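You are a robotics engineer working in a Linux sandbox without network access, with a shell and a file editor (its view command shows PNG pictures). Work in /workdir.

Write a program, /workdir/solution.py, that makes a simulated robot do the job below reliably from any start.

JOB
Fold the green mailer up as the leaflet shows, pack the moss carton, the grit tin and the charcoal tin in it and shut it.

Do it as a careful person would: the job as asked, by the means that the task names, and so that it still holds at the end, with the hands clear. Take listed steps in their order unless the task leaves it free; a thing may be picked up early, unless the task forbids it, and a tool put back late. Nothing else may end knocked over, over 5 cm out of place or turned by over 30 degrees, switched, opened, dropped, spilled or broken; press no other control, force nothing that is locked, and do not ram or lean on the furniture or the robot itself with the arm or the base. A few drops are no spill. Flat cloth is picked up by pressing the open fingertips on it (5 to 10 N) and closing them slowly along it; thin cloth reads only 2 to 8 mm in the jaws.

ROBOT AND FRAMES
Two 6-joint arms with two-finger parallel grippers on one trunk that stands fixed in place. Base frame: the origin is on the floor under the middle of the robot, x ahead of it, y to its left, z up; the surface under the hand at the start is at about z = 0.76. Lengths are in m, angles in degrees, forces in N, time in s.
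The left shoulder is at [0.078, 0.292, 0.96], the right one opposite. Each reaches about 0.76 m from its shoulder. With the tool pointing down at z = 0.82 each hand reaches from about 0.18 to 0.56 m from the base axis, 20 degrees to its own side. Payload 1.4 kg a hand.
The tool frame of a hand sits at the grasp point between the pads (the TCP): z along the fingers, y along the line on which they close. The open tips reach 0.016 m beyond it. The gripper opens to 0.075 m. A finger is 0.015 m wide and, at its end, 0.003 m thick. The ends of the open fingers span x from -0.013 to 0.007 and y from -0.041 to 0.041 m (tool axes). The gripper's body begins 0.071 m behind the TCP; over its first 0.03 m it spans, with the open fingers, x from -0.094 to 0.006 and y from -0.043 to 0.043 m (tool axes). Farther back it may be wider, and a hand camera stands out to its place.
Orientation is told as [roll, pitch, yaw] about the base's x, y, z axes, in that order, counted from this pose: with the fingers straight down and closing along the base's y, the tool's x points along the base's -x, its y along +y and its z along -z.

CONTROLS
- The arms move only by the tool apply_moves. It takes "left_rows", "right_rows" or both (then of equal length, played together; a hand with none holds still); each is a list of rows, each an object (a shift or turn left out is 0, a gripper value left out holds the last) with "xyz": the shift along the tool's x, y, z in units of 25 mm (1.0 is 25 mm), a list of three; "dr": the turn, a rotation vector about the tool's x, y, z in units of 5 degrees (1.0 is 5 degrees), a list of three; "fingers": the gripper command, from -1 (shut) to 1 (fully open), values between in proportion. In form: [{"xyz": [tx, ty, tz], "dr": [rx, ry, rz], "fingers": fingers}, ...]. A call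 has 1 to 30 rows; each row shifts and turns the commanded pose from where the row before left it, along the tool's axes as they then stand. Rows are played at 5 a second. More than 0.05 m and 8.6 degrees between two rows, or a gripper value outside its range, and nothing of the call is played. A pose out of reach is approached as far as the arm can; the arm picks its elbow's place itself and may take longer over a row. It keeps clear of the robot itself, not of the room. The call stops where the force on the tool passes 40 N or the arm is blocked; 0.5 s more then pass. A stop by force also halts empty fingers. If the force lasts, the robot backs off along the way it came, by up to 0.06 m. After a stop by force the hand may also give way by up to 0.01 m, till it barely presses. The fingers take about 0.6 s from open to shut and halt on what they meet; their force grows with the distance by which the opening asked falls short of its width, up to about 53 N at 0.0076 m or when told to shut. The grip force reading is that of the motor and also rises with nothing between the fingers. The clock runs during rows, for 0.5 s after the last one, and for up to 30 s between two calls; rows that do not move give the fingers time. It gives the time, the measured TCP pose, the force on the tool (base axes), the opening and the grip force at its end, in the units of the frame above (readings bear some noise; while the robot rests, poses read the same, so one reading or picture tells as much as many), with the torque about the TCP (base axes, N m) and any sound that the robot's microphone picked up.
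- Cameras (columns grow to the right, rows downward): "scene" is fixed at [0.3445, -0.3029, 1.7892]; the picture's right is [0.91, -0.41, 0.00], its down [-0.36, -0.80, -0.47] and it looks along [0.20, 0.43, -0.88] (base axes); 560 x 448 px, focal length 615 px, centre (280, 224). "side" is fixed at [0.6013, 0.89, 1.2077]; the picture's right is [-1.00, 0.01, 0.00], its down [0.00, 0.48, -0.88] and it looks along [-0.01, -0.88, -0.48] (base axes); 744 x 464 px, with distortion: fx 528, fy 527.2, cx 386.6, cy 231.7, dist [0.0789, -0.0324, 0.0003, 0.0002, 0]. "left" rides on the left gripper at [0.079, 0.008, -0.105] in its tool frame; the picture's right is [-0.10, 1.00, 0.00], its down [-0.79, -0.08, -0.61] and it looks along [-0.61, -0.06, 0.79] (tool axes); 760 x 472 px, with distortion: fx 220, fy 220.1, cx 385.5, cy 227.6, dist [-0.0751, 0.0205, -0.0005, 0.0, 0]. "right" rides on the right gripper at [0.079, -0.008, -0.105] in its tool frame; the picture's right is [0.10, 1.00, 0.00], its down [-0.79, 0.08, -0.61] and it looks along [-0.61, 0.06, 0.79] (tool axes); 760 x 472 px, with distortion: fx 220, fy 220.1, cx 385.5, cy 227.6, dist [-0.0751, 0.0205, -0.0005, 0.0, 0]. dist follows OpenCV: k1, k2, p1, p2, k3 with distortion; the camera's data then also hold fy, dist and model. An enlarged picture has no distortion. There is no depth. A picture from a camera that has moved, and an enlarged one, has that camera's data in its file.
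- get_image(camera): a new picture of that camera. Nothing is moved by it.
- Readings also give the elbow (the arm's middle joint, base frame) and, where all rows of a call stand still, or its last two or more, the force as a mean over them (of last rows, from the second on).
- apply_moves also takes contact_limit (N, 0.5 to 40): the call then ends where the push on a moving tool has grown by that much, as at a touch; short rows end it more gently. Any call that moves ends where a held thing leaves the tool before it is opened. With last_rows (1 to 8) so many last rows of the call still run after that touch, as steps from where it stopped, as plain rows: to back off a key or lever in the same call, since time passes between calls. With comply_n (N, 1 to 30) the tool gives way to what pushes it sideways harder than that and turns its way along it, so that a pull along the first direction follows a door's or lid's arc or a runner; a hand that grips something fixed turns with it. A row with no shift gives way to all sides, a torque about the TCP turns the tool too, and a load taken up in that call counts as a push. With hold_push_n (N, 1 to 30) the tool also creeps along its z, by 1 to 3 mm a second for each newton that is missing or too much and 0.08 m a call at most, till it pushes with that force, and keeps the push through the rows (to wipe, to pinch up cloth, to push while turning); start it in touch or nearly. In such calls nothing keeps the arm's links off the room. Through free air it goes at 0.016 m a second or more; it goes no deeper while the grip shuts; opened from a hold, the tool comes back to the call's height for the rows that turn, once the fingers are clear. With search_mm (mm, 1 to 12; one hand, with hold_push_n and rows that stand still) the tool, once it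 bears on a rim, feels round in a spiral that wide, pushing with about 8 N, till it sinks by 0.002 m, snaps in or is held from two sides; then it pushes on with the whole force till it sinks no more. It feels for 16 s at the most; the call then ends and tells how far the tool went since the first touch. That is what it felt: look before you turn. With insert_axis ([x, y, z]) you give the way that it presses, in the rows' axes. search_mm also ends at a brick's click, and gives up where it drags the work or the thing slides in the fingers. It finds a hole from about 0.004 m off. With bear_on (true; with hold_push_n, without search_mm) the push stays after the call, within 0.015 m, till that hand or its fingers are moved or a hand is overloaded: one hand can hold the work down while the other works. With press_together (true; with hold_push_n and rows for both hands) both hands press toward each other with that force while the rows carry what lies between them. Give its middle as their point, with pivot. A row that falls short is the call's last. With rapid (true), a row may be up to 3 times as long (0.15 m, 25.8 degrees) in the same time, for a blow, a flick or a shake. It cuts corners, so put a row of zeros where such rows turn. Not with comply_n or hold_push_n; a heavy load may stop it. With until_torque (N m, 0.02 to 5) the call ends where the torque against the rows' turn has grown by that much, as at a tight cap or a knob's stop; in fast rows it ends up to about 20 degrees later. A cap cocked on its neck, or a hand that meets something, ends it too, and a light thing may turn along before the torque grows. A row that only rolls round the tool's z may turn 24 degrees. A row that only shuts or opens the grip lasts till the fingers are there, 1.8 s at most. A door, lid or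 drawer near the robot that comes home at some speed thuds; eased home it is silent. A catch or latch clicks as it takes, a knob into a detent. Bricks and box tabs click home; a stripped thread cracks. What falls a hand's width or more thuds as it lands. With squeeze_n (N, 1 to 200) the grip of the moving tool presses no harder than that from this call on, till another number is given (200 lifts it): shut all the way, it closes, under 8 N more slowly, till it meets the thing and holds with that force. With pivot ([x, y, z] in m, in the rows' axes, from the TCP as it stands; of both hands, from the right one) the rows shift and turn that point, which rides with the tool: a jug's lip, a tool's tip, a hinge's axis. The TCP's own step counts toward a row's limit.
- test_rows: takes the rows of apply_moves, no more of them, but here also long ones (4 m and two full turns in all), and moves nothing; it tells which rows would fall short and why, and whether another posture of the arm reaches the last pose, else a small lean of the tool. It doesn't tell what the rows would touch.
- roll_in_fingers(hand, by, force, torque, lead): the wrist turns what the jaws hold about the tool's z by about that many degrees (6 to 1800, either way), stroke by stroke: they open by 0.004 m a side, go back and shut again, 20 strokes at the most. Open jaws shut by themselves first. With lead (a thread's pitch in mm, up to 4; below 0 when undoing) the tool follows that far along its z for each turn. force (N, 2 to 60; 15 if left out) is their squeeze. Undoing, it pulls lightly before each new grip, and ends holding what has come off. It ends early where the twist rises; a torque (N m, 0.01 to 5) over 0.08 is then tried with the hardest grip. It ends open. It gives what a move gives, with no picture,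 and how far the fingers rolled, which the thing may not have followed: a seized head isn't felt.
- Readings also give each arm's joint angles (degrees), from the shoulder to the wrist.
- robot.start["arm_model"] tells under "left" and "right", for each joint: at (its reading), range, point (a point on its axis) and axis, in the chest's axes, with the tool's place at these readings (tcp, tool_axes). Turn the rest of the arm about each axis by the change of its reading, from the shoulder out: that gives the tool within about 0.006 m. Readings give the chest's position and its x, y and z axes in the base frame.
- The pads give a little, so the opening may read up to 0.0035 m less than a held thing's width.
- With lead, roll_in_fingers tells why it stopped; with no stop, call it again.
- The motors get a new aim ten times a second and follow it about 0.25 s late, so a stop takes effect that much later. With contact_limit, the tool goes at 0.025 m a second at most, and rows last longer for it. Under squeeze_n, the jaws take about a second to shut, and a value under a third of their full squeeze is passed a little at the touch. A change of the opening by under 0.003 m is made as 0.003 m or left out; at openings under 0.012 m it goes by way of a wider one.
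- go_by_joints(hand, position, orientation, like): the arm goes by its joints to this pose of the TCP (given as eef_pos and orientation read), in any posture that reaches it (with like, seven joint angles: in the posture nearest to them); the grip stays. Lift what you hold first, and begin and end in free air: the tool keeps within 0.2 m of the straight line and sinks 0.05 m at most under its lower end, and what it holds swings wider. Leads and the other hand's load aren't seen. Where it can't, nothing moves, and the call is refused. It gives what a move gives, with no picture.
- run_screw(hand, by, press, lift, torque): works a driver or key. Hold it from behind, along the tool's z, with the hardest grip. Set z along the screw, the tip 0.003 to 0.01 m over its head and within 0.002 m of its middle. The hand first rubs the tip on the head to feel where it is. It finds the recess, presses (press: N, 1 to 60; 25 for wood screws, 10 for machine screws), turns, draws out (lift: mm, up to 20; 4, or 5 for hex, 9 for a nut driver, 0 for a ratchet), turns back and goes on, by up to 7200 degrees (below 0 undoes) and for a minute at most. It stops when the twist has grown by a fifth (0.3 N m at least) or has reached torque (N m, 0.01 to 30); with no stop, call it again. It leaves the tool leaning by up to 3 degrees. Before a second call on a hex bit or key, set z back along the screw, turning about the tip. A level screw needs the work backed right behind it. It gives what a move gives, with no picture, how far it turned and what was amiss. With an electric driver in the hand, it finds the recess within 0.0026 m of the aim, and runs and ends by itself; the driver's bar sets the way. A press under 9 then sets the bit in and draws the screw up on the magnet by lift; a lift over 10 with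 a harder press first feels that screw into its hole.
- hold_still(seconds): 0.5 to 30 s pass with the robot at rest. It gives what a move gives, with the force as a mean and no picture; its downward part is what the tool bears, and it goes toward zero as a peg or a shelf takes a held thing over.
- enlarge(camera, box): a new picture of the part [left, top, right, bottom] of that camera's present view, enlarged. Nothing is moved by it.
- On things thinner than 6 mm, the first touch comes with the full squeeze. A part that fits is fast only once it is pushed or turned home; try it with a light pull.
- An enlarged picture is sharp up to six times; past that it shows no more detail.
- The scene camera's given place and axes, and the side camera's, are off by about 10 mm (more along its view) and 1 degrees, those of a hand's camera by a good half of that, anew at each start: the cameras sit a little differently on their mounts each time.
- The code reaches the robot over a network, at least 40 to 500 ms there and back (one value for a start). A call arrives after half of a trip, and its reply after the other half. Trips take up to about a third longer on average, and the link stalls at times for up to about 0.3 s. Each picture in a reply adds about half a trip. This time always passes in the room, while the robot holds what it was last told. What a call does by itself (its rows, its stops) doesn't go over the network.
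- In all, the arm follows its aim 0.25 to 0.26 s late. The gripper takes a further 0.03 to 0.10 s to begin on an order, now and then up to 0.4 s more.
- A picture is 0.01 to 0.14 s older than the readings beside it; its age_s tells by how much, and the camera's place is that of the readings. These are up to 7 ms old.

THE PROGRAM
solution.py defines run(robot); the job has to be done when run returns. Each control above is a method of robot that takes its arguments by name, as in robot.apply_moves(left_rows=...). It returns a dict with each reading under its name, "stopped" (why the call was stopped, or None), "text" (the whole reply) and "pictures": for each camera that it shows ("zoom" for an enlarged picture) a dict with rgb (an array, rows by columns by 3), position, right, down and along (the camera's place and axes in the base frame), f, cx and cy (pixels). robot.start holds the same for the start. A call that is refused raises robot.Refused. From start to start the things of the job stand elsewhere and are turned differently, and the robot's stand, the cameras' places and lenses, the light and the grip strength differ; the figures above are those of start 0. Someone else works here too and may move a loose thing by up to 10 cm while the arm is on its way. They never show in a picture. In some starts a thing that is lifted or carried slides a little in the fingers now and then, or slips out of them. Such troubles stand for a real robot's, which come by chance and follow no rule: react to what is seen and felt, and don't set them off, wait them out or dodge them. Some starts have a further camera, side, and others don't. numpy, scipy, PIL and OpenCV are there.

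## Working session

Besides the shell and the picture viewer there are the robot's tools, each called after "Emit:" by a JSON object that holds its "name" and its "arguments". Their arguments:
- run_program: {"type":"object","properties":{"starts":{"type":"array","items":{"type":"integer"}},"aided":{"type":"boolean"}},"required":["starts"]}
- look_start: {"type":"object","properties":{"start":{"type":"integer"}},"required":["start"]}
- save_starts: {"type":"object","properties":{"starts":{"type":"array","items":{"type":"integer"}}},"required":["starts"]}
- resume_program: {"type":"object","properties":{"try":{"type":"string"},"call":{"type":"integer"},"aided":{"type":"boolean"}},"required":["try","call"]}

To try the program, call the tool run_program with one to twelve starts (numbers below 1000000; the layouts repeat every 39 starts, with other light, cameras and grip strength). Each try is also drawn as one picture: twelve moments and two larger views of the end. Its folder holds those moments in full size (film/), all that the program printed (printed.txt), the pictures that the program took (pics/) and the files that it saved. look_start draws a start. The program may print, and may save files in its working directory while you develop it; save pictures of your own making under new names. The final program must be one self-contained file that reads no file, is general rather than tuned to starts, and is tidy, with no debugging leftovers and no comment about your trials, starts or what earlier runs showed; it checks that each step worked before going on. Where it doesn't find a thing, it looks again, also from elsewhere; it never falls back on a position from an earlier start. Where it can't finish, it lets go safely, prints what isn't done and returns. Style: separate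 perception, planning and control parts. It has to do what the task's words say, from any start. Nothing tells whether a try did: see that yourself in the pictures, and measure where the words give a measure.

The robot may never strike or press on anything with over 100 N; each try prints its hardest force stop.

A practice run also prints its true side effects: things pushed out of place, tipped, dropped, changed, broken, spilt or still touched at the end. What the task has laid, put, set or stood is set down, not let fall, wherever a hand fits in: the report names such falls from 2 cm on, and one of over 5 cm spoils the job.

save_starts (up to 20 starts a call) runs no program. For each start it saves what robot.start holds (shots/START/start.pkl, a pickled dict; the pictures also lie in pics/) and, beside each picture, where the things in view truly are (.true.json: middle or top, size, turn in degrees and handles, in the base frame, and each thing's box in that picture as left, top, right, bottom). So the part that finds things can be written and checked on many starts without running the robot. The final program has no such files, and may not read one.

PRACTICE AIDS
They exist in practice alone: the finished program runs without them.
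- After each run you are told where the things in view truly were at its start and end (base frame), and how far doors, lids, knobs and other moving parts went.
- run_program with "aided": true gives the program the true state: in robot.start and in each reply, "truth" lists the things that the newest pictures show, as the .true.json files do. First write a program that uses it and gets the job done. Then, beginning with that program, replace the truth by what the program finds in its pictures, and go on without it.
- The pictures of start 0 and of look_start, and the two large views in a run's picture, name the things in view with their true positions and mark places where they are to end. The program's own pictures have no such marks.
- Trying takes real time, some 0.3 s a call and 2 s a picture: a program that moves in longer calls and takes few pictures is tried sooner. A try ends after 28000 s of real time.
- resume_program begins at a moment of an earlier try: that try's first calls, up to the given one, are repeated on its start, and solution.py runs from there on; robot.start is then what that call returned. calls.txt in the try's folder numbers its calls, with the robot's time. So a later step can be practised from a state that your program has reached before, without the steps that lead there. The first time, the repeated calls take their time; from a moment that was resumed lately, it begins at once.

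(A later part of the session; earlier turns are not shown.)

Emit:
{"name": "run_program", "arguments": {"starts": [0,7,11,15,20], "aided": true}}

```text
start 0: the program ran to its end; ended at 194 s after 112 calls; force stops 0; side effects: none; picture: runs/061_start0/film.png
truly, at the start (base frame, m): green mailer middle [0.494, 0.217, 0.721], turned -90.0 degrees; moss carton middle [0.596, -0.098, 0.736], turned 83.0 degrees; green mailer inside top [0.498, 0.217, 0.723], turned -90.0 degrees; grit tin middle [0.514, -0.091, 0.735], turned 91.0 degrees; charcoal tin middle [0.678, -0.104, 0.736], turned 90.0 degrees; plant guide card middle [0.374, -0.631, 0.829], turned -158.0 degrees; clip jar lid middle [0.324, -0.715, 0.879], turned to 220.0 degrees (shut 0.0, open 220.0); paper napkin middle [0.355, -0.658, 0.76], its own corners [[0.435, -0.569, 0.76], [0.265, -0.578, 0.76], [0.274, -0.747, 0.76], [0.444, -0.739, 0.76]], 100% lying open; long tweezers middle [0.422, -0.729, 0.884], turned -159.0 degrees; clip jar middle [0.41, -0.718, 0.843], turned 88.0 degrees; planting stick middle [0.433, -0.729, 0.879], turned -158.0 degrees; crumpled paper towel middle [0.392, -0.727, 0.849], turned -168.0 degrees; clip jar clip middle [0.479, -0.72, 0.882], turned to 150.0 degrees (shut 0.0, open 150.0); plastic beaker middle [0.229, -0.694, 0.801], turned 180.0 degrees; green mailer front wall middle [0.405, 0.217, 0.721], turned to 0.0 degrees (shut 90.0, open 0.0); marble pebble middle [0.169, -0.703, 0.768], turned 7.0 degrees
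truly, at the end (base frame, m): green mailer middle [0.454, 0.218, 0.722], turned -79.0 degrees; moss carton middle [0.596, -0.098, 0.736], turned 83.0 degrees; green mailer inside top [0.458, 0.219, 0.723], turned -79.0 degrees; grit tin middle [0.514, -0.091, 0.735], turned 91.0 degrees; charcoal tin middle [0.678, -0.104, 0.736], turned 90.0 degrees; green mailer front wall middle [0.392, 0.206, 0.753], turned to 77.4 degrees (shut 90.0, open 0.0); green mailer right front ear middle [0.413, 0.093, 0.752], turned to -0.9 degrees (shut 90.0, open 0.0); green mailer right outer wall middle [0.478, 0.094, 0.722], turned to 0.4 degrees (shut 90.0, open 0.0); green mailer left front ear middle [0.37, 0.319, 0.752], turned to -0.9 degrees (shut 90.0, open 0.0); green mailer right wall top middle [0.485, 0.059, 0.722], turned to -0.0 degrees (shut 90.0, open 0.0); green mailer back wall middle [0.542, 0.235, 0.722], turned to -0.0 degrees (shut 90.0, open 0.0); green mailer right inner wall middle [0.491, 0.025, 0.722], turned to -0.0 degrees (shut 90.0, open 0.0); green mailer left outer wall middle [0.431, 0.342, 0.722], turned to 0.0 degrees (shut 90.0, open 0.0); green mailer right back ear middle [0.562, 0.122, 0.722], turned to 0.3 degrees (shut 90.0, open 0.0); green mailer left wall top middle [0.424, 0.377, 0.722], turned to -0.0 degrees (shut 90.0, open 0.0); green mailer left back ear middle [0.519, 0.348, 0.722], turned to 0.1 degrees (shut 90.0, open 0.0)
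truly, parts that move: clip jar lid turns from 0 (shut) to 220 (open) degrees: 220 at the start, 220 to 220 on the way, 220 at the end; clip jar clip turns from 0 (shut) to 150 (open) degrees: 150 at the start, 150 to 150 on the way, 150 at the end; green mailer front wall turns from 90 (shut) to 0 (open) degrees: 0 at the start, 0 to 134.8 on the way, 77.4 at the end; green mailer left front ear turns from 90 (shut) to 0 (open) degrees: -0 at the start, -1 to 0.1 on the way, -0.9 at the end; green mailer left wall top turns from 90 (shut) to 0 (open) degrees: 0 at the start, 0 to 0 on the way, -0 at the end; green mailer left outer wall turns from 90 (shut) to 0 (open) degrees: -0 at the start, -0 to 0.1 on the way, 0 at the end; green mailer left inner wall turns from 90 (shut) to 0 (open) degrees: 0 at the start, 0 to 0 on the way, -0 at the end; green mailer left back ear turns from 90 (shut) to 0 (open) degrees: 0 at the start, 0 to 0.1 on the way, 0.1 at the end

start 7: the program ran to its end; ended at 166 s after 100 calls; force stops 0; side effects: none; picture: runs/061_start7/film.png
truly, at the start (base frame, m): green mailer middle [0.433, 0.141, 0.721], turned -29.0 degrees; moss carton middle [0.467, -0.271, 0.736], turned -51.0 degrees; green mailer inside top [0.434, 0.144, 0.723], turned -29.0 degrees; grit tin middle [0.528, -0.216, 0.735], turned -43.0 degrees; charcoal tin middle [0.406, -0.325, 0.736], turned -44.0 degrees; green mailer front wall middle [0.389, 0.063, 0.721], turned to 0.0 degrees (shut 90.0, open 0.0); green mailer left front ear middle [0.289, 0.12, 0.721], turned to -0.0 degrees (shut 90.0, open 0.0); green mailer left outer wall middle [0.322, 0.202, 0.721], turned to -0.0 degrees (shut 90.0, open 0.0); green mailer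 left wall top middle [0.291, 0.219, 0.721], turned to -0.0 degrees (shut 90.0, open 0.0); green mailer right front ear middle [0.49, 0.008, 0.721], turned to -0.0 degrees (shut 90.0, open 0.0); green mailer left inner wall middle [0.26, 0.236, 0.721], turned to -0.0 degrees (shut 90.0, open 0.0); green mailer left back ear middle [0.375, 0.273, 0.721], turned to 0.0 degrees (shut 90.0, open 0.0); green mailer back wall middle [0.476, 0.219, 0.721], turned to -0.0 degrees (shut 90.0, open 0.0); green mailer right outer wall middle [0.543, 0.079, 0.721], turned to -0.0 degrees (shut 90.0, open 0.0); green mailer right wall top middle [0.574, 0.062, 0.721], turned to 0.0 degrees (shut 90.0, open 0.0); green mailer right back ear middle [0.576, 0.161, 0.721], turned to 0.0 degrees (shut 90.0, open 0.0)
truly, at the end (base frame, m): green mailer middle [0.417, 0.096, 0.722], turned -76.0 degrees; moss carton middle [0.467, -0.271, 0.736], turned -51.0 degrees; green mailer inside top [0.421, 0.097, 0.723], turned -76.0 degrees; grit tin middle [0.528, -0.216, 0.735], turned -43.0 degrees; charcoal tin middle [0.406, -0.325, 0.736], turned -44.0 degrees; green mailer front wall middle [0.355, 0.08, 0.753], turned to 76.4 degrees (shut 90.0, open 0.0); green mailer right front ear middle [0.383, -0.031, 0.752], turned to -0.7 degrees (shut 90.0, open 0.0); green mailer right outer wall middle [0.448, -0.026, 0.722], turned to 0.3 degrees (shut 90.0, open 0.0); green mailer left front ear middle [0.326, 0.191, 0.752], turned to -0.7 degrees (shut 90.0, open 0.0); green mailer right wall top middle [0.457, -0.061, 0.722], turned to -0.0 degrees (shut 90.0, open 0.0); green mailer back wall middle [0.503, 0.118, 0.722], turned to -0.0 degrees (shut 90.0, open 0.0); green mailer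 right inner wall middle [0.466, -0.095, 0.722], turned to -0.0 degrees (shut 90.0, open 0.0); green mailer left outer wall middle [0.386, 0.218, 0.722], turned to 0.0 degrees (shut 90.0, open 0.0); green mailer right back ear middle [0.53, 0.006, 0.722], turned to 0.3 degrees (shut 90.0, open 0.0); green mailer left wall top middle [0.377, 0.253, 0.722], turned to -0.0 degrees (shut 90.0, open 0.0); green mailer left back ear middle [0.473, 0.229, 0.722], turned to 0.0 degrees (shut 90.0, open 0.0)
truly, parts that move: green mailer front wall turns from 90 (shut) to 0 (open) degrees: 0 at the start, 0 to 134.7 on the way, 76.4 at the end; green mailer left front ear turns from 90 (shut) to 0 (open) degrees: -0 at the start, -0.7 to -0 on the way, -0.7 at the end; green mailer left outer wall turns from 90 (shut) to 0 (open) degrees: -0 at the start, -0 to 0.2 on the way, 0 at the end; green mailer left wall top turns from 90 (shut) to 0 (open) degrees: -0 at the start, -0 to -0 on the way, -0 at the end; green mailer right front ear turns from 90 (shut) to 0 (open) degrees: -0 at the start, -0.7 to -0 on the way, -0.7 at the end; green mailer left inner wall turns from 90 (shut) to 0 (open) degrees: -0 at the start, -0 to -0 on the way, -0 at the end; green mailer left back ear turns from 90 (shut) to 0 (open) degrees: 0 at the start, 0 to 0 on the way, 0 at the end; green mailer back wall turns from 90 (shut) to 0 (open) degrees: -0 at the start, -0 to -0 on the way, -0 at the end

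start 11: the program ran to its end; ended at 228 s after 172 calls; force stops 1, the hardest at 40 N; side effects: none; picture: runs/061_start11/film.png
truly, at the start (base frame, m): green mailer middle [0.362, 0.157, 0.721], turned -102.0 degrees; moss carton middle [0.433, -0.202, 0.736], turned -33.0 degrees; green mailer inside top [0.366, 0.156, 0.723], turned -102.0 degrees; grit tin middle [0.474, -0.131, 0.735], turned -25.0 degrees; charcoal tin middle [0.392, -0.273, 0.736], turned -26.0 degrees; goods tray middle [0.433, -0.202, 0.725], turned -30.0 degrees; green mailer back wall middle [0.449, 0.139, 0.721], turned to -0.0 degrees (shut 90.0, open 0.0); green mailer front wall middle [0.275, 0.174, 0.721], turned to 0.0 degrees (shut 90.0, open 0.0); green mailer right outer wall middle [0.336, 0.033, 0.721], turned to -0.0 degrees (shut 90.0, open 0.0); green mailer left outer wall middle [0.387, 0.28, 0.721], turned to -0.0 degrees (shut 90.0, open 0.0); green mailer right inner wall middle [0.322, -0.037, 0.721], turned to 0.0 degrees (shut 90.0, open 0.0); green mailer right back ear middle [0.424, 0.026, 0.721], turned to 0.0 degrees (shut 90.0, open 0.0); green mailer left back ear middle [0.471, 0.252, 0.721], turned to 0.0 degrees (shut 90.0, open 0.0); green mailer right front ear middle [0.253, 0.062, 0.721], turned to -0.0 degrees (shut 90.0, open 0.0); green mailer left front ear middle [0.299, 0.287, 0.721], turned to -0.0 degrees (shut 90.0, open 0.0); green mailer right wall top middle [0.329, -0.002, 0.721], turned to 0.0 degrees (shut 90.0, open 0.0)
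truly, at the end (base frame, m): green mailer middle [0.431, 0.155, 0.721], turned -108.0 degrees; moss carton middle [0.433, -0.202, 0.736], turned -33.0 degrees; green mailer inside top [0.434, 0.153, 0.723], turned -108.0 degrees; grit tin middle [0.474, -0.131, 0.735], turned -25.0 degrees; charcoal tin middle [0.392, -0.273, 0.736], turned -26.0 degrees; green mailer left front ear middle [0.391, 0.289, 0.743], turned to 0.1 degrees (shut 90.0, open 0.0); green mailer front wall middle [0.354, 0.18, 0.743], turned to 42.5 degrees (shut 90.0, open 0.0); green mailer left wall top middle [0.481, 0.308, 0.722], turned to -0.0 degrees (shut 90.0, open 0.0); green mailer left inner wall middle [0.493, 0.342, 0.722], turned to 0.0 degrees (shut 90.0, open 0.0); green mailer left outer wall middle [0.47, 0.274, 0.722], turned to 0.1 degrees (shut 90.0, open 0.0); goods tray middle [0.433, -0.202, 0.725], turned -30.0 degrees; green mailer left back ear middle [0.55, 0.236, 0.722], turned to 0.0 degrees (shut 90.0, open 0.0); green mailer right front ear middle [0.319, 0.07, 0.743], turned to 0.1 degrees (shut 90.0, open 0.0); green mailer back wall middle [0.515, 0.126, 0.722], turned to 0.0 degrees (shut 90.0, open 0.0); plant guide card middle [0.224, -0.731, 0.829], turned -158.0 degrees; green mailer right inner wall middle [0.369, -0.033, 0.722], turned to -0.0 degrees (shut 90.0, open 0.0)
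truly, parts that move: green mailer back wall turns from 90 (shut) to 0 (open) degrees: -0 at the start, -0.4 to -0 on the way, 0 at the end; green mailer front wall turns from 90 (shut) to 0 (open) degrees: 0 at the start, 0 to 78 on the way, 42.5 at the end; green mailer right outer wall turns from 90 (shut) to 0 (open) degrees: -0 at the start, -0 to 0.3 on the way, 0.1 at the end; green mailer left outer wall turns from 90 (shut) to 0 (open) degrees: -0 at the start, -0 to 0.3 on the way, 0.1 at the end; green mailer right inner wall turns from 90 (shut) to 0 (open) degrees: 0 at the start, 0 to 0 on the way, -0 at the end; green mailer right back ear turns from 90 (shut) to 0 (open) degrees: 0 at the start, 0 to 0.2 on the way, 0.2 at the end; green mailer left back ear turns from 90 (shut) to 0 (open) degrees: 0 at the start, 0 to 0 on the way, 0 at the end; green mailer right front ear turns from 90 (shut) to 0 (open) degrees: -0 at the start, -0 to 0.2 on the way, 0.1 at the end

start 15: the program ran to its end; ended at 281 s after 191 calls; force stops 2, the hardest at 40 N; side effects: none; picture: runs/061_start15/film.png
truly, at the start (base frame, m): green mailer middle [0.3, 0.289, 0.721], turned -96.0 degrees; moss carton middle [0.314, -0.078, 0.736], turned -110.0 degrees; green mailer inside top [0.304, 0.289, 0.723], turned -96.0 degrees; grit tin middle [0.393, -0.101, 0.735], turned -102.0 degrees; charcoal tin middle [0.236, -0.054, 0.736], turned -103.0 degrees; plant guide card middle [0.174, -0.631, 0.829], turned -158.0 degrees; green mailer front wall middle [0.212, 0.299, 0.721], turned to 0.0 degrees (shut 90.0, open 0.0); green mailer back wall middle [0.389, 0.279, 0.721], turned to -0.0 degrees (shut 90.0, open 0.0); green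 mailer right outer wall middle [0.286, 0.164, 0.721], turned to -0.0 degrees (shut 90.0, open 0.0); green mailer right front ear middle [0.2, 0.184, 0.721], turned to -0.0 degrees (shut 90.0, open 0.0); green mailer right back ear middle [0.375, 0.165, 0.721], turned to 0.0 degrees (shut 90.0, open 0.0); green mailer right wall top middle [0.282, 0.128, 0.721], turned to 0.0 degrees (shut 90.0, open 0.0); green mailer left outer wall middle [0.314, 0.414, 0.721], turned to -0.0 degrees (shut 90.0, open 0.0); clip jar clip middle [0.279, -0.72, 0.882], turned to 150.0 degrees (shut 0.0, open 150.0); green mailer left front ear middle [0.225, 0.413, 0.721], turned to -0.0 degrees (shut 90.0, open 0.0); green mailer left back ear middle [0.4, 0.394, 0.721], turned to 0.0 degrees (shut 90.0, open 0.0)
truly, at the end (base frame, m): green mailer middle [0.4, 0.289, 0.721], turned -98.0 degrees; moss carton middle [0.314, -0.078, 0.736], turned -110.0 degrees; green mailer inside top [0.404, 0.288, 0.723], turned -98.0 degrees; grit tin middle [0.393, -0.101, 0.735], turned -102.0 degrees; charcoal tin middle [0.236, -0.054, 0.736], turned -103.0 degrees; green mailer left front ear middle [0.33, 0.415, 0.726], turned to 0.0 degrees (shut 90.0, open 0.0); green mailer front wall middle [0.313, 0.302, 0.726], turned to 7.8 degrees (shut 90.0, open 0.0); green mailer left outer wall middle [0.418, 0.414, 0.722], turned to 0.0 degrees (shut 90.0, open 0.0); green mailer left wall top middle [0.423, 0.449, 0.722], turned to -0.0 degrees (shut 90.0, open 0.0); green mailer left inner wall middle [0.428, 0.484, 0.722], turned to -0.0 degrees (shut 90.0, open 0.0); green mailer right front ear middle [0.297, 0.188, 0.726], turned to 0.0 degrees (shut 90.0, open 0.0); green mailer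 left back ear middle [0.503, 0.39, 0.722], turned to 0.0 degrees (shut 90.0, open 0.0); plant guide card middle [0.174, -0.631, 0.829], turned -158.0 degrees; green mailer back wall middle [0.488, 0.276, 0.721], turned to -0.0 degrees (shut 90.0, open 0.0); green mailer right outer wall middle [0.382, 0.164, 0.722], turned to 0.1 degrees (shut 90.0, open 0.0); green mailer right wall top middle [0.377, 0.129, 0.722], turned to -0.2 degrees (shut 90.0, open 0.0)
truly, parts that move: green mailer front wall turns from 90 (shut) to 0 (open) degrees: 0 at the start, 0 to 29.5 on the way, 7.8 at the end; green mailer back wall turns from 90 (shut) to 0 (open) degrees: -0 at the start, -0.2 to -0 on the way, -0 at the end; green mailer right outer wall turns from 90 (shut) to 0 (open) degrees: -0 at the start, -0 to 0.3 on the way, 0.1 at the end; green mailer right front ear turns from 90 (shut) to 0 (open) degrees: -0 at the start, -0 to -0 on the way, 0 at the end; green mailer right back ear turns from 90 (shut) to 0 (open) degrees: 0 at the start, 0 to 0 on the way, 0 at the end; green mailer right wall top turns from 90 (shut) to 0 (open) degrees: 0 at the start, -0.2 to 0 on the way, -0.2 at the end; green mailer left outer wall turns from 90 (shut) to 0 (open) degrees: -0 at the start, -0 to 0.4 on the way, 0 at the end; clip jar clip turns from 0 (shut) to 150 (open) degrees: 150 at the start, 150 to 150 on the way, 150 at the end

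start 20: the program ran to its end; ended at 259 s after 196 calls; force stops 1, the hardest at 40 N; side effects: none; picture: runs/061_start20/film.png
truly, at the start (base frame, m): green mailer middle [0.402, 0.104, 0.721], turned -87.0 degrees; moss carton middle [0.341, -0.272, 0.736], turned 6.0 degrees; green mailer inside top [0.406, 0.104, 0.723], turned -87.0 degrees; grit tin middle [0.328, -0.191, 0.735], turned 14.0 degrees; charcoal tin middle [0.353, -0.353, 0.736], turned 13.0 degrees; green mailer front wall middle [0.314, 0.099, 0.721], turned to 0.0 degrees (shut 90.0, open 0.0); green mailer right front ear middle [0.321, -0.016, 0.721], turned to -0.0 degrees (shut 90.0, open 0.0); green mailer right outer wall middle [0.409, -0.022, 0.721], turned to -0.0 degrees (shut 90.0, open 0.0); goods tray middle [0.341, -0.272, 0.725], turned 9.0 degrees; green mailer left front ear middle [0.308, 0.214, 0.721], turned to -0.0 degrees (shut 90.0, open 0.0); green mailer right wall top middle [0.411, -0.058, 0.721], turned to 0.0 degrees (shut 90.0, open 0.0); green mailer right inner wall middle [0.413, -0.093, 0.721], turned to 0.0 degrees (shut 90.0, open 0.0); green mailer left outer wall middle [0.395, 0.23, 0.721], turned to -0.0 degrees (shut 90.0, open 0.0); green mailer back wall middle [0.491, 0.109, 0.721], turned to -0.0 degrees (shut 90.0, open 0.0); green mailer right back ear middle [0.496, -0.006, 0.721], turned to 0.0 degrees (shut 90.0, open 0.0); green mailer left wall top middle [0.393, 0.266, 0.721], turned to 0.0 degrees (shut 90.0, open 0.0)
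truly, at the end (base frame, m): green mailer middle [0.439, 0.105, 0.721], turned -103.0 degrees; moss carton middle [0.341, -0.272, 0.736], turned 6.0 degrees; green mailer inside top [0.443, 0.105, 0.723], turned -103.0 degrees; grit tin middle [0.328, -0.191, 0.735], turned 14.0 degrees; charcoal tin middle [0.353, -0.353, 0.736], turned 13.0 degrees; goods tray middle [0.341, -0.272, 0.725], turned 9.0 degrees; green mailer left front ear middle [0.388, 0.236, 0.742], turned to 0.0 degrees (shut 90.0, open 0.0); green mailer left inner wall middle [0.484, 0.297, 0.722], turned to -0.0 degrees (shut 90.0, open 0.0); green mailer left wall top middle [0.476, 0.263, 0.722], turned to -0.0 degrees (shut 90.0, open 0.0); green mailer left outer wall middle [0.468, 0.228, 0.722], turned to 0.1 degrees (shut 90.0, open 0.0); green mailer front wall middle [0.36, 0.124, 0.743], turned to 41.0 degrees (shut 90.0, open 0.0); green mailer right inner wall middle [0.394, -0.086, 0.722], turned to -0.0 degrees (shut 90.0, open 0.0); green mailer left back ear middle [0.551, 0.197, 0.722], turned to 0.0 degrees (shut 90.0, open 0.0); green mailer right wall top middle [0.402, -0.052, 0.722], turned to -0.1 degrees (shut 90.0, open 0.0)
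truly, parts that move: green mailer front wall turns from 90 (shut) to 0 (open) degrees: 0 at the start, 0 to 76.2 on the way, 41 at the end; green mailer right front ear turns from 90 (shut) to 0 (open) degrees: -0 at the start, -0 to -0 on the way, 0 at the end; green mailer right outer wall turns from 90 (shut) to 0 (open) degrees: -0 at the start, -0 to 0.2 on the way, 0.1 at the end; green mailer left front ear turns from 90 (shut) to 0 (open) degrees: -0 at the start, -0 to -0 on the way, 0 at the end; green mailer right wall top turns from 90 (shut) to 0 (open) degrees: 0 at the start, -0.1 to 0 on the way, -0.1 at the end; green mailer right inner wall turns from 90 (shut) to 0 (open) degrees: 0 at the start, 0 to 0 on the way, -0 at the end; green mailer left outer wall turns from 90 (shut) to 0 (open) degrees: -0 at the start, -0 to 0.2 on the way, 0.1 at the end; green mailer back wall turns from 90 (shut) to 0 (open) degrees: -0 at the start, -0 to -0 on the way, 0 at the end
```

```bash
cd /workdir; ls runs | tail -5; for d in $(ls runs | tail -5); do echo "## $d"; grep -v "^   [0-9]* " runs/$d/log.txt | grep -v "TXT\|KEY" | cut -c1-170 | head -40; done
```

```text
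061_start0
061_start11
061_start15
061_start20
061_start7
## 061_start0
== find the mailer and the goods 0 0s real 0
  gauge [-0.3 -0.6  0.   0.   0.   0.1] table 0.368 0.638
34 58s LOOK ag0.93 [493 216] 0 e0.5/-0.0 mv1  
== raise the front wall 36 58s real 140
40 66s LOOK ag0.92 [493 216] 0 e0.6/-0.0 mv0  
47 86s LOOK ag0.92 [486 217] 1 e0.6/-0.3 mv9  
51 94s LOOK ag0.92 [486 217] 1 e0.4/-0.3 mv0  
58 113s LOOK ag0.93 [486 217] 1 e0.4/-0.3 mv0  FR=9
62 118s LOOK ag0.93 [486 217] 1 e0.3/-0.3 mv0  FR=8
66 125s LOOK ag0.90 [486 217] 1 e0.4/-0.3 mv0  FR=7
70 129s LOOK ag0.90 [486 217] 1 e0.3/-0.3 mv0  FR=7
81 151s LOOK ag0.76 [486 217] 1 e0.2/-0.1 mv1  FR=72(77)
== set the mailer where both hands reach it 81 151s real 386
88 165s LOOK ag0.89 [487 217] 1 e0.5/-0.1 mv0  FR=78
92 171s LOOK ag0.92 [487 217] 1 e0.6/-0.1 mv0  FR=78
100 181s LOOK ag0.91 [457 217] 10 e0.3/0.3 mv17  FR=77
104 184s LOOK ag0.92 [457 217] 10 e0.4/0.3 mv0  FR=77
112 194s LOOK ag0.92 [454 217] 11 e0.4/-0.1 mv13  FR=77
OVER 112 194s real 502
## 061_start11
== find the mailer and the goods 0 0s real 0
  gauge [-4.8 -4.9  0.   0.   0.   0. ] table 0.212 0.534
35 63s LOOK ag0.95 [356 153] -12 e0.1/0.0 mv0  
== raise the front wall 37 63s real 152
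41 70s LOOK ag0.91 [356 153] -12 e0.1/0.0 mv0  
45 76s LOOK ag0.90 [403 150] -13 e0.5/-0.8 mv16  
49 80s LOOK ag0.91 [403 150] -13 e0.5/-0.8 mv0  
53 85s LOOK ag0.90 [410 151] -13 e0.2/-0.1 mv7  
57 90s LOOK ag0.95 [410 151] -13 e0.2/-0.1 mv0  
61 95s LOOK ag0.94 [410 151] -13 e0.1/-0.1 mv0  
   STOP 63 stopped in row 1 (left hand): the force on the tool passed its limit at 40 N (the readings are from after the stop); the commanded pose is now the mea ('l', [1
FAILED 63 Bump('stopped in row 1 (left hand): the force on the tool passed its limit at 40 N (the readings are from after the stop); the commanded pose is now the measure
  RECOVER 63
68 104s LOOK ag0.93 [414 152] -14 e0.3/-0.8 mv5  
72 109s LOOK ag0.95 [414 152] -14 e0.3/-0.8 mv0  
== raise the front wall 72 109s real 286
76 114s LOOK ag0.92 [414 152] -14 e0.3/-0.8 mv0  
80 120s LOOK ag0.91 [416 151] -14 e0.3/-0.8 mv9  
84 125s LOOK ag0.95 [415 151] -14 e0.2/-0.8 mv0  
88 130s LOOK ag0.94 [416 151] -14 e0.3/-0.8 mv0  
95 149s LOOK ag0.94 [416 151] -14 e0.5/-0.8 mv1  FR=7
99 154s LOOK ag0.95 [416 151] -14 e0.6/-0.8 mv0  FR=4
103 161s LOOK ag0.93 [416 151] -14 e0.4/-0.8 mv0  FR=6
107 166s LOOK ag0.92 [416 151] -14 e0.4/-0.8 mv0  FR=6
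117 185s LOOK ag0.90 [425 151] -19 e0.6/-0.7 mv19  FR=43
== set the mailer where both hands reach it 117 185s real 513
124 199s LOOK ag0.94 [425 151] -19 e0.7/-0.7 mv0  FR=43
FAILED 124 NoWay('no hand gets at the place') ['set_out', 'first_of']
  RECOVER 124
129 203s LOOK ag0.94 [425 151] -19 e0.7/-0.7 mv0  FR=43
132 203s LOOK ag0.94 [425 151] -19 e0.7/-0.7 mv0  FR=43
== set the mailer where both hands reach it 132 203s real 568
FAILED 132 NoWay('no hand gets at the place') ['set_out', 'first_of']
  RECOVER 132
137 208s LOOK ag0.94 [425 151] -19 e0.7/-0.7 mv0  FR=43
140 208s LOOK ag0.94 [425 151] -19 e0.7/-0.7 mv0  FR=43
== set the mailer where both hands reach it 140 208s real 586
FAILED 140 NoWay('no hand gets at the place') ['set_out', 'first_of']
  RECOVER 140
145 212s LOOK ag0.94 [425 151] -19 e0.7/-0.7 mv0  FR=43
## 061_start15
== find the mailer and the goods 0 0s real 0
  gauge [1.9 3.  0.  0.  0.  0.5] table 0.176 0.646
34 59s LOOK ag0.96 [302 291] -6 e0.5/-0.0 mv1  
== raise the front wall 36 59s real 141
40 66s LOOK ag0.90 [302 291] -6 e0.5/-0.0 mv0  
44 72s LOOK ag0.89 [398 293] -7 e1.0/0.1 mv17  
48 76s LOOK ag0.91 [398 293] -7 e0.9/0.1 mv0  
52 82s LOOK ag0.90 [402 292] -7 e0.5/0.2 mv10  
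56 86s LOOK ag0.91 [402 293] -7 e0.4/0.2 mv0  
60 92s LOOK ag0.91 [403 292] -7 e1.0/0.3 mv9  
64 96s LOOK ag0.94 [403 292] -7 e0.9/0.3 mv0  
68 101s LOOK ag0.93 [403 292] -7 e0.9/0.3 mv0  
75 120s LOOK ag0.93 [397 292] -7 e0.5/0.6 mv7  FR=3
79 124s LOOK ag0.94 [397 292] -7 e0.4/0.6 mv0  
   STOP 81 stopped in row 1 (left hand): the force on the tool passed its limit at 40 N (the readings are from after the stop); the commanded pose is now the mea ('l', [2
FAILED 81 Bump('stopped in row 1 (left hand): the force on the tool passed its limit at 40 N (the readings are from after the stop); the commanded pose is now the measure
  RECOVER 81
86 133s LOOK ag0.94 [399 294] -7 e0.4/0.1 mv3  
90 138s LOOK ag0.93 [399 294] -7 e0.5/0.1 mv0  
== raise the front wall 90 138s real 373
94 143s LOOK ag0.91 [399 294] -7 e0.5/0.1 mv0  
98 149s LOOK ag0.91 [399 294] -7 e0.4/0.1 mv10  
102 152s LOOK ag0.91 [399 294] -7 e0.4/0.1 mv0  
106 158s LOOK ag0.90 [401 294] -7 e0.5/0.2 mv8  
110 162s LOOK ag0.94 [401 294] -7 e0.5/0.2 mv0  
114 168s LOOK ag0.94 [401 294] -7 e0.4/0.2 mv0  
   STOP 116 stopped in row 1 (left hand): the force on the tool passed its limit at 40 N (the readings are from after the stop); the commanded pose is now the mea ('l', [
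FAILED 116 Bump('stopped in row 1 (left hand): the force on the tool passed its limit at 40 N (the readings are from after the stop); the commanded pose is now the measur
  RECOVER 116
121 176s LOOK ag0.93 [403 295] -8 e0.2/0.7 mv4  
125 182s LOOK ag0.93 [403 295] -8 e0.6/-0.3 mv0  
== raise the front wall 125 182s real 495
129 187s LOOK ag0.92 [403 295] -8 e0.6/-0.3 mv0  
133 193s LOOK ag0.90 [403 295] -8 e0.6/-0.3 mv10  
137 196s LOOK ag0.91 [403 295] -8 e0.6/-0.3 mv0  
141 202s LOOK ag0.90 [403 295] -8 e0.6/-0.3 mv10  
145 205s LOOK ag0.91 [403 295] -8 e0.6/-0.3 mv0  
149 211s LOOK ag0.90 [403 295] -8 e0.6/-0.3 mv10  
153 215s LOOK ag0.91 [403 295] -8 e0.6/-0.3 mv0  
157 221s LOOK ag0.90 [403 295] -8 e0.5/-0.3 mv10  
## 061_start20
== find the mailer and the goods 0 0s real 0
  gauge [-0.1 -9.   0.   0.   0.  -0.9] table 0.220 0.474
34 59s LOOK ag0.95 [402  95] 2 e0.2/0.0 mv0  
== raise the front wall 36 59s real 142
40 66s LOOK ag0.90 [402  95] 2 e0.2/0.0 mv0  
44 72s LOOK ag0.90 [406  95] 2 e0.3/-0.1 mv6  
48 77s LOOK ag0.95 [406  95] 2 e0.4/-0.1 mv0  
52 81s LOOK ag0.93 [406  95] 2 e0.2/-0.2 mv0  
   STOP 54 stopped in row 1 (left hand): the force on the tool passed its limit at 40 N (the readings are from after the stop); the commanded pose is now the mea ('l', [2
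FAILED 54 Bump('stopped in row 1 (left hand): the force on the tool passed its limit at 40 N (the readings are from after the stop); the commanded pose is now the measure
  RECOVER 54
59 89s LOOK ag0.94 [406  96] 2 e0.4/-0.4 mv2  
63 94s LOOK ag0.95 [406  96] 2 e0.4/-0.4 mv0  
== raise the front wall 63 94s real 236
67 99s LOOK ag0.91 [406  96] 2 e0.3/-0.4 mv0  
71 105s LOOK ag0.91 [407  96] 2 e0.7/-0.4 mv10  
75 108s LOOK ag0.91 [407  96] 2 e0.7/-0.4 mv0  
79 113s LOOK ag0.91 [408  96] 2 e0.2/-0.3 mv8  
83 118s LOOK ag0.95 [408  96] 2 e0.2/-0.3 mv0  
87 123s LOOK ag0.95 [408  96] 2 e0.3/-0.3 mv0  
94 141s LOOK ag0.93 [406  96] 2 e0.5/-0.3 mv2  FR=8
98 146s LOOK ag0.95 [407  96] 2 e0.3/-0.3 mv0  FR=6
102 152s LOOK ag0.91 [406  96] 2 e0.4/-0.3 mv0  FR=8
106 157s LOOK ag0.90 [406  97] 2 e0.6/-0.3 mv0  FR=8
116 176s LOOK ag0.90 [433  95] -10 e0.5/-0.5 mv48  FR=37
== raise the front wall 116 176s real 483
123 190s LOOK ag0.93 [432  95] -11 e0.3/0.4 mv1  FR=37
127 197s LOOK ag0.88 [432  95] -11 e0.2/0.4 mv0  FR=37
131 201s LOOK ag0.89 [432  95] -11 e0.1/0.4 mv0  FR=37
140 218s LOOK ag0.89 [439  96] -14 e0.4/-0.4 mv14  FR=44
== set the mailer where both hands reach it 140 218s real 605
147 231s LOOK ag0.93 [439  96] -14 e0.3/-0.4 mv0  FR=41
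FAILED 147 NoWay('no hand gets at the place') ['set_out', 'first_of']
  RECOVER 147
153 236s LOOK ag0.93 [439  96] -14 e0.3/-0.4 mv0  FR=41
156 236s LOOK ag0.93 [439  96] -14 e0.3/-0.4 mv0  FR=41
== set the mailer where both hands reach it 156 236s real 656
FAILED 156 NoWay('no hand gets at the place') ['set_out', 'first_of']
  RECOVER 156
161 240s LOOK ag0.93 [439  96] -14 e0.3/-0.4 mv0  FR=41
## 061_start7
== find the mailer and the goods 0 0s real 0
  gauge [-10.7  -7.2   0.    0.    0.   -1.8] table 0.264 0.470
34 60s LOOK ag0.95 [434 128] 59 e0.0/-0.0 mv0  
== raise the front wall 36 60s real 143
40 68s LOOK ag0.93 [434 128] 59 e0.2/-0.0 mv0  
44 74s LOOK ag0.91 [422 129] 59 e0.5/0.5 mv8  
48 78s LOOK ag0.95 [422 129] 59 e0.5/0.5 mv0  
52 83s LOOK ag0.93 [422 129] 59 e0.6/0.5 mv0  
59 100s LOOK ag0.94 [421 128] 59 e0.7/-0.4 mv2  FR=9
63 105s LOOK ag0.95 [421 128] 59 e0.6/-0.4 mv0  FR=9
67 112s LOOK ag0.94 [421 128] 59 e0.6/-0.4 mv0  FR=9
71 116s LOOK ag0.94 [421 128] 59 e0.7/-0.4 mv0  FR=9
81 136s LOOK ag0.78 [421 128] 59 e1.0/-0.4 mv0  FR=76
== set the mailer where both hands reach it 81 136s real 361
88 148s LOOK ag0.86 [421 128] 59 e0.8/-0.4 mv0  FR=77
92 154s LOOK ag0.92 [421 128] 59 e0.9/-0.3 mv0  FR=76
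100 165s LOOK ag0.91 [417  84] 13 e0.6/0.5 mv10  FR=77
OVER 100 165s real 449
```

```bash
cd /workdir; for d in 0 11 ; do echo "## $d"; grep -v "TXT\|KEY" runs/061_start$d/log.txt | sed 's/stopped in row/row/; s/(the readings are from after the stop); the commanded pose is now the mea//; s/  */ /g' | cut -c1-150 | sed -n '3,62p' | grep -v "LOOK.*mv0 *$"; done; grep -n "def lever_ways" -B32 -A48 src/c_plan.py
```

```text
## 0
34 58s LOOK ag0.93 [493 216] 0 e0.5/-0.0 mv1 
 good moss 4 q0.84 [ 104. -312.] 82 err [1.7 2.3] -1 z6 0
 good char 4 q0.66 [ 184. -318.] -0 err [-0.2 2.4] -90 z6 0
 good grit 4 q0.55 [ 21. -307.] -89 err [0.8 0.6] 0 z6 0
== raise the front wall 36 58s real 140
 41 lever l [-66 28 3] err [-5.9 1.1 -1.7] P [ -0.8 0.8 -25.7] op 75.0 
 43 lever l [-39 28 -3] err [24.2 4. -6.7] P [ -1.3 0.4 -22. ] op 0.0 
 44 lever l [-51 28 33] err [-2.3 1.5 -3.9] P [0.3 0. 1.3] op 74.7 
47 86s LOOK ag0.92 [486 217] 1 e0.6/-0.3 mv9 
 52 lever l [-66 28 3] err [-4.3 1. 0.2] P [ -0.4 0.2 -23.9] op 74.7 
 54 lever l [-39 28 -3] err [0.8 2.1 2.9] P [ -0.2 0.4 -25.5] op 66.0 
 55 lever l [-52 28 33] err [-0.3 1.6 -3. ] P [-0.3 -0.3 -0.5] op 75.0 
58 113s LOOK ag0.93 [486 217] 1 e0.4/-0.3 mv0 FR=9
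62 118s LOOK ag0.93 [486 217] 1 e0.3/-0.3 mv0 FR=8
66 125s LOOK ag0.90 [486 217] 1 e0.4/-0.3 mv0 FR=7
 67 press_on l [24 45 3] err [-0.4 3.4 0.6] P [ 0.1 -0.3 -23.6] op 0.0 
70 129s LOOK ag0.90 [486 217] 1 e0.3/-0.3 mv0 FR=7
 73 run r [-22 -50 42] err [-1.8 1.5 7.3] P [ 2. 0.3 -2.1] op 55.2 
 74 run r [-22 -50 42] err [ 0.5 3.6 10.8] P [ 2.8 1. -4.4] op 54.9 
 75 run r [-22 -50 42] err [ 5.5 5.9 10.9] P [ 2.4 1. -5.3] op 54.9 
 76 run r [-22 -50 42] err [10.3 7.9 11.3] P [ 1.6 0.4 -4.6] op 54.9 
 78 run r [-90 -50 52] err [-0.3 -1.9 -5. ] P [-0.4 -0.3 1.1] op 54.9 
81 151s LOOK ag0.76 [486 217] 1 e0.2/-0.1 mv1 FR=72(77)
== set the mailer where both hands reach it 81 151s real 386
 83 let_go l [24 45 3] err [-1.3 1.5 -0.3] P [ 0.3 -0.4 -0.3] op 0.0 
 84 let_go l [24 45 23] err [-2.1 1.7 -4.4] P [-0. -0.1 0.5] op 0.0 
88 165s LOOK ag0.89 [487 217] 1 e0.5/-0.1 mv0 FR=78
92 171s LOOK ag0.92 [487 217] 1 e0.6/-0.1 mv0 FR=78
 93 grip r [-64 -30 37] err [-0.3 1.3 4.3] P [ 0.2 0.2 -0.5] op 31.9 
 95 grip r [-63 -30 37] err [ 9.5 -0.9 2.7] P [-1.1 0.3 -0.4] op 2.5 
 97 let_go r [-69 -30 86] err [ 1.7 -4.4 -6. ] P [-1. -0.4 2. ] op 32.5 
100 181s LOOK ag0.91 [457 217] 10 e0.3/0.3 mv17 FR=77
104 184s LOOK ag0.92 [457 217] 10 e0.4/0.3 mv0 FR=77
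 105 grip r [-64 -30 37] err [-0.9 2.3 5. ] P [ 0.1 -0. -0.2] op 32.5 
 107 grip r [-63 -30 37] err [7.3 0. 3.8] P [-0.4 0.6 -1.4] op 2.5 
 109 let_go r [-69 -30 86] err [ 1. -1.8 -4.6] P [-0.5 -0.2 1. ] op 32.5 
112 194s LOOK ag0.92 [454 217] 11 e0.4/-0.1 mv13 FR=77
OVER 112 194s real 502
## 11
 good moss 4 q0.89 [ 142. -337.] -20 err [-2.1 0.1] 1 z6 0
 good char 4 q0.64 [ 116. -414.] 12 err [-2.4 0.8] 26 z6 0
 good grit 4 q0.67 [ 167. -258.] -14 err [-1.9 0.8] -1 z6 0
== raise the front wall 37 63s real 152
 42 run l [ 0 0 23] err [-3.6 -0.7 -4. ] P [0.3 0.2 1.4] op 0.0 
45 76s LOOK ag0.90 [403 150] -13 e0.5/-0.8 mv16 
 50 run l [ 0 0 23] err [-2.7 -1.1 -3.7] P [0.2 0.2 1.8] op 0.0 
53 85s LOOK ag0.90 [410 151] -13 e0.2/-0.1 mv7 
 62 lever l [-66 28 3] err [-6.8 -0.2 -2. ] P [ -0.5 0.5 -23.1] op 74.4 
 STOP 63 row 1 (left hand): the force on the tool passed its limit at 40 N ('l', [1.0, 0.0, 1.0], [-0.0, -0.0, -26.0]) ('r', [-0.0, 0.0, -1.0], [0.0, 
FAILED 63 Bump('row 1 (left hand): the force on the tool passed its limit at 40 N sure ['raise_front', 'lever', 'grip', 'play']
 RECOVER 63
68 104s LOOK ag0.93 [414 152] -14 e0.3/-0.8 mv5 
== raise the front wall 72 109s real 286
 77 run l [ 0 0 23] err [ -9.4 -2.7 -10. ] P [0.8 0.9 1.4] op 0.0 
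80 120s LOOK ag0.91 [416 151] -14 e0.3/-0.8 mv9 
 89 lever l [-66 28 3] err [-11.6 -3.1 -3.7] P [ 0.1 1.3 -24.7] op 74.7 
 91 lever l [-39 28 -3] err [-4.1 -2.9 -0.6] P [ 0.2 1.3 -24.2] op 61.5 
 92 lever l [-51 28 33] err [-7.8 -2.5 -7.6] P [0.8 0.5 0.8] op 75.0 
95 149s LOOK ag0.94 [416 151] -14 e0.5/-0.8 mv1 FR=7
99 154s LOOK ag0.95 [416 151] -14 e0.6/-0.8 mv0 FR=4
103 161s LOOK ag0.93 [416 151] -14 e0.4/-0.8 mv0 FR=6
 104 press_on r [ 12 -45 3] err [ 1.7 -1.9 0.4] P [ -0.1 0.2 -20.6] op 0.0 
107 166s LOOK ag0.92 [416 151] -14 e0.4/-0.8 mv0 FR=6
 110 run l [-22 50 42] err [-38.8 -6. -15.9] P [ 6.4 -0.9 -3.3] op 55.5 
 111 run l [-22 50 42] err [-47.2 -7.5 -20.1] P [ 6.8 -0.4 -1.8] op 55.5 
 112 run l [-22 50 42] err [-47.9 -4.3 -23.6] P [ 6.8 -0.7 -0.8] op 55.5 
 114 run l [-90 50 53] err [-5.7 -2.2 -6.3] P [ 0.9 0. -0.4] op 54.9 
117 185s LOOK ag0.90 [425 151] -19 e0.6/-0.7 mv19 FR=43
== set the mailer where both hands reach it 117 185s real 513
 119 let_go r [ 12 -45 3] err [ 2.8 -3. 0. ] P [-0.4 0.4 -0.3] op 0.0 
 120 let_go r [ 12 -45 23] err [ 1.3 -4.9 -6.9] P [-0.3 0.1 0.4] op 0.0 
124 199s LOOK ag0.94 [425 151] -19 e0.7/-0.7 mv0 FR=43
FAILED 124 NoWay('no hand gets at the place') ['set_out', 'first_of']
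 RECOVER 124
129 203s LOOK ag0.94 [425 151] -19 e0.7/-0.7 mv0 FR=43
132 203s LOOK ag0.94 [425 151] -19 e0.7/-0.7 mv0 FR=43
== set the mailer where both hands reach it 132 203s real 568
FAILED 132 NoWay('no hand gets at the place') ['set_out', 'first_of']
 RECOVER 132
137 208s LOOK ag0.94 [425 151] -19 e0.7/-0.7 mv0 FR=43
140 208s LOOK ag0.94 [425 151] -19 e0.7/-0.7 mv0 FR=43
== set the mailer where both hands reach it 140 208s real 586
FAILED 140 NoWay('no hand gets at the place') ['set_out', 'first_of']
 RECOVER 140
145 212s LOOK ag0.94 [425 151] -19 e0.7/-0.7 mv0 FR=43
148 212s LOOK ag0.94 [425 151] -19 e0.7/-0.7 mv0 FR=43
== set the mailer where both hands reach it 148 212s real 604
FAILED 148 NoWay('no hand gets at the place') ['set_out', 'first_of']
 RECOVER 148
153 217s LOOK ag0.94 [425 151] -19 e0.7/-0.7 mv0 FR=43
453-def slide(start, goal):
454-    """The moves that lead the mailer in stages from one pose to another."""
455-    return [blend(start, goal, share) @ inverse(start) for share in np.linspace(0.25, 1, 4)]
456-
457-
458-def rolled(mailer, hand, angle, pivot):
459-    """The move that raises one side of the mailer."""
460-    return hinge(mailer.at(0, -SIDE[hand] * pivot), mailer.along(X), SIDE[hand] * angle)
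461-
462-
463-def fold_ways(mailer, name, spot, goal, touch=(), sag=0., dwell=0.5):
464-    """Push a panel round its crease with the shut tips, hold it there, and let it spring back.
465-
466-    Where the fingers' flanks may touch the panels, the tips pass lower by up to sag.
467-    """
468-    panel, start = PANELS[name], mailer.angles[name]
469-    radius = norm(np.cross(mm(*spot, 0) - panel.point, panel.axis))
470-    rest = max(start, springs_to(min(goal, 150)))
471-
472-    def way(angle, standoff=0., loaded_from=start):
473-        state = mailer.folded({name: angle})
474-        facing = state.frames[name][:3, 2]
475-        place = state.at(*spot, panel=name) - facing * (CARD / 2 + standoff) - sag * cosd(min(angle, 90)) * Z
476-        flank = [name] if standoff == 0 and goal - angle > 45 else []
477-        return Way(place, state, push=resistance(name, radius, loaded_from, angle) * facing,
478-                   touch=[*touch, *flank], facing=facing)
479-
480-    angles = np.linspace(start, goal, int((goal - start) / 20) + 2)
481-    return [way(start, 0.02 + sag), *map(way, angles[:-1]), way(goal).but(dwell=dwell),
482-            way((goal + rest) / 2, 0, rest), way(rest, 0, rest), way(rest, 0.014 + sag, rest)]
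483-
484-
485:def lever_ways(mailer, v, finger):
486-    """Stand one finger on the floor, pinch the front wall's edge with the other, and tip the hand."""
487-    far = TIP - finger * 0.035 * Y
488-
489-    def way(angle, height=0, force=0, reach=0, opening=WIDE, speed=0.05):
490-        swing = turn(mailer.along(Y), angle)
491-        return Way(mailer.at(-51.5, v, 3 + height) - swing @ mailer.along(mm(reach, 0, 0)),
492-                   mailer.folded({'front': angle}), opening, -force * Z, ['floor', 'front', 'table'],
493-                   swing=swing, point=far + finger * mm(0, reach, 0), speed=speed)
494-
495-    return [way(0, 25), way(0, 5), way(0, 0, 2, 36, speed=GENTLE), way(0, 0, 26, 14),
496-            *(way(a, 0, 24, -min(a, 14), 0, 0.03) for a in (4, 10, 16, 22, 27)),
497-            way(27, 0, 20), way(27), way(27, 30).but(mailer=mailer.folded({'front': 8}))]
498-
499-
500-def wedge_ways(mailer, v, finger, goal=132):
501-    """Raise the front wall from under its edge on the slanted inner face of an open finger."""
502-    opening, start = 0.055, max(mailer.angles['front'], 0)
503-    depth = 9 if start < 3 else np.clip(64 * sind(start) - 2, 5, 12)
504-
505-    def way(angle, force=0., back=0., lower=depth, speed=0.05):
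506-        out, up = mailer.along([-cosd(angle), 0, sind(angle)]), mailer.along([sind(angle), 0, cosd(angle)])
507-        on_edge = 0.0642 * out + mailer.along(mm(0.3 * lower, 0, -lower))
508-        on_face = 0.053 * out - CARD / 2 * up + mailer.along(mm(0, 0, 1.5))
509-        place = mailer.at(-56.5, v, 0) + on_edge + np.clip((angle - 50) / 30, 0, 1) * (on_face - on_edge)
510-        grip = 2.8 / np.tan(np.radians(min(22 + angle, 90))) * (back == 0)
511-        return Way(place - mailer.along(mm(back, 0, 0)), mailer.folded({'front': angle}), opening,
512-                   force * up - grip * out, ['front', 'left front ear', 'right front ear', 'table'],
513-                   point=TIP + finger * opening / 2 * Y, speed=speed)
514-
515-    rest = springs_to(goal)
516-    angles = [start, start + 4, *np.linspace(start + 12, goal, 8)]
517-    ways = [way(a, resistance('front', 0.055, start, a)) for a in angles]
518-    return [way(start, 0, 12, depth - 22), way(start, 0, 12, speed=GENTLE), *ways[:-1],
519-            ways[-1].but(dwell=1), way((goal + rest) / 2, 0.7), way(rest, 0, 16)]
520-
521-
522-def heave_ways(mailer, lifted, hand, u):
523-    """Slip the shut tips under the lifted side of the mailer, and swing its outer wall up on them."""
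524-    side = SIDE[hand]
525-    touch = side_parts(hand)
526-
527-    def way(v, z, angle, force):
528-        state = mailer.folded({touch[0]: angle})
529-        return Way(mailer.at(u, side * v, z), state, push=force * state.frames[touch[0]][:3, 2], touch=touch)
530-
531-    return [way(245, 15, 0, 0).but(mailer=lifted), way(200, 9, 0, 0).but(mailer=lifted),
532-            way(186, 18, 30, 1), way(168, 34, 40, 1.3), way(146, 50, 50, 1.6), way(122, 56, 66, 2),
533-            way(106, 56, 82, 2), way(95, 54, 92, 2), way(115, 56, 72, 0.7), way(145, 52, 50, 0),
```

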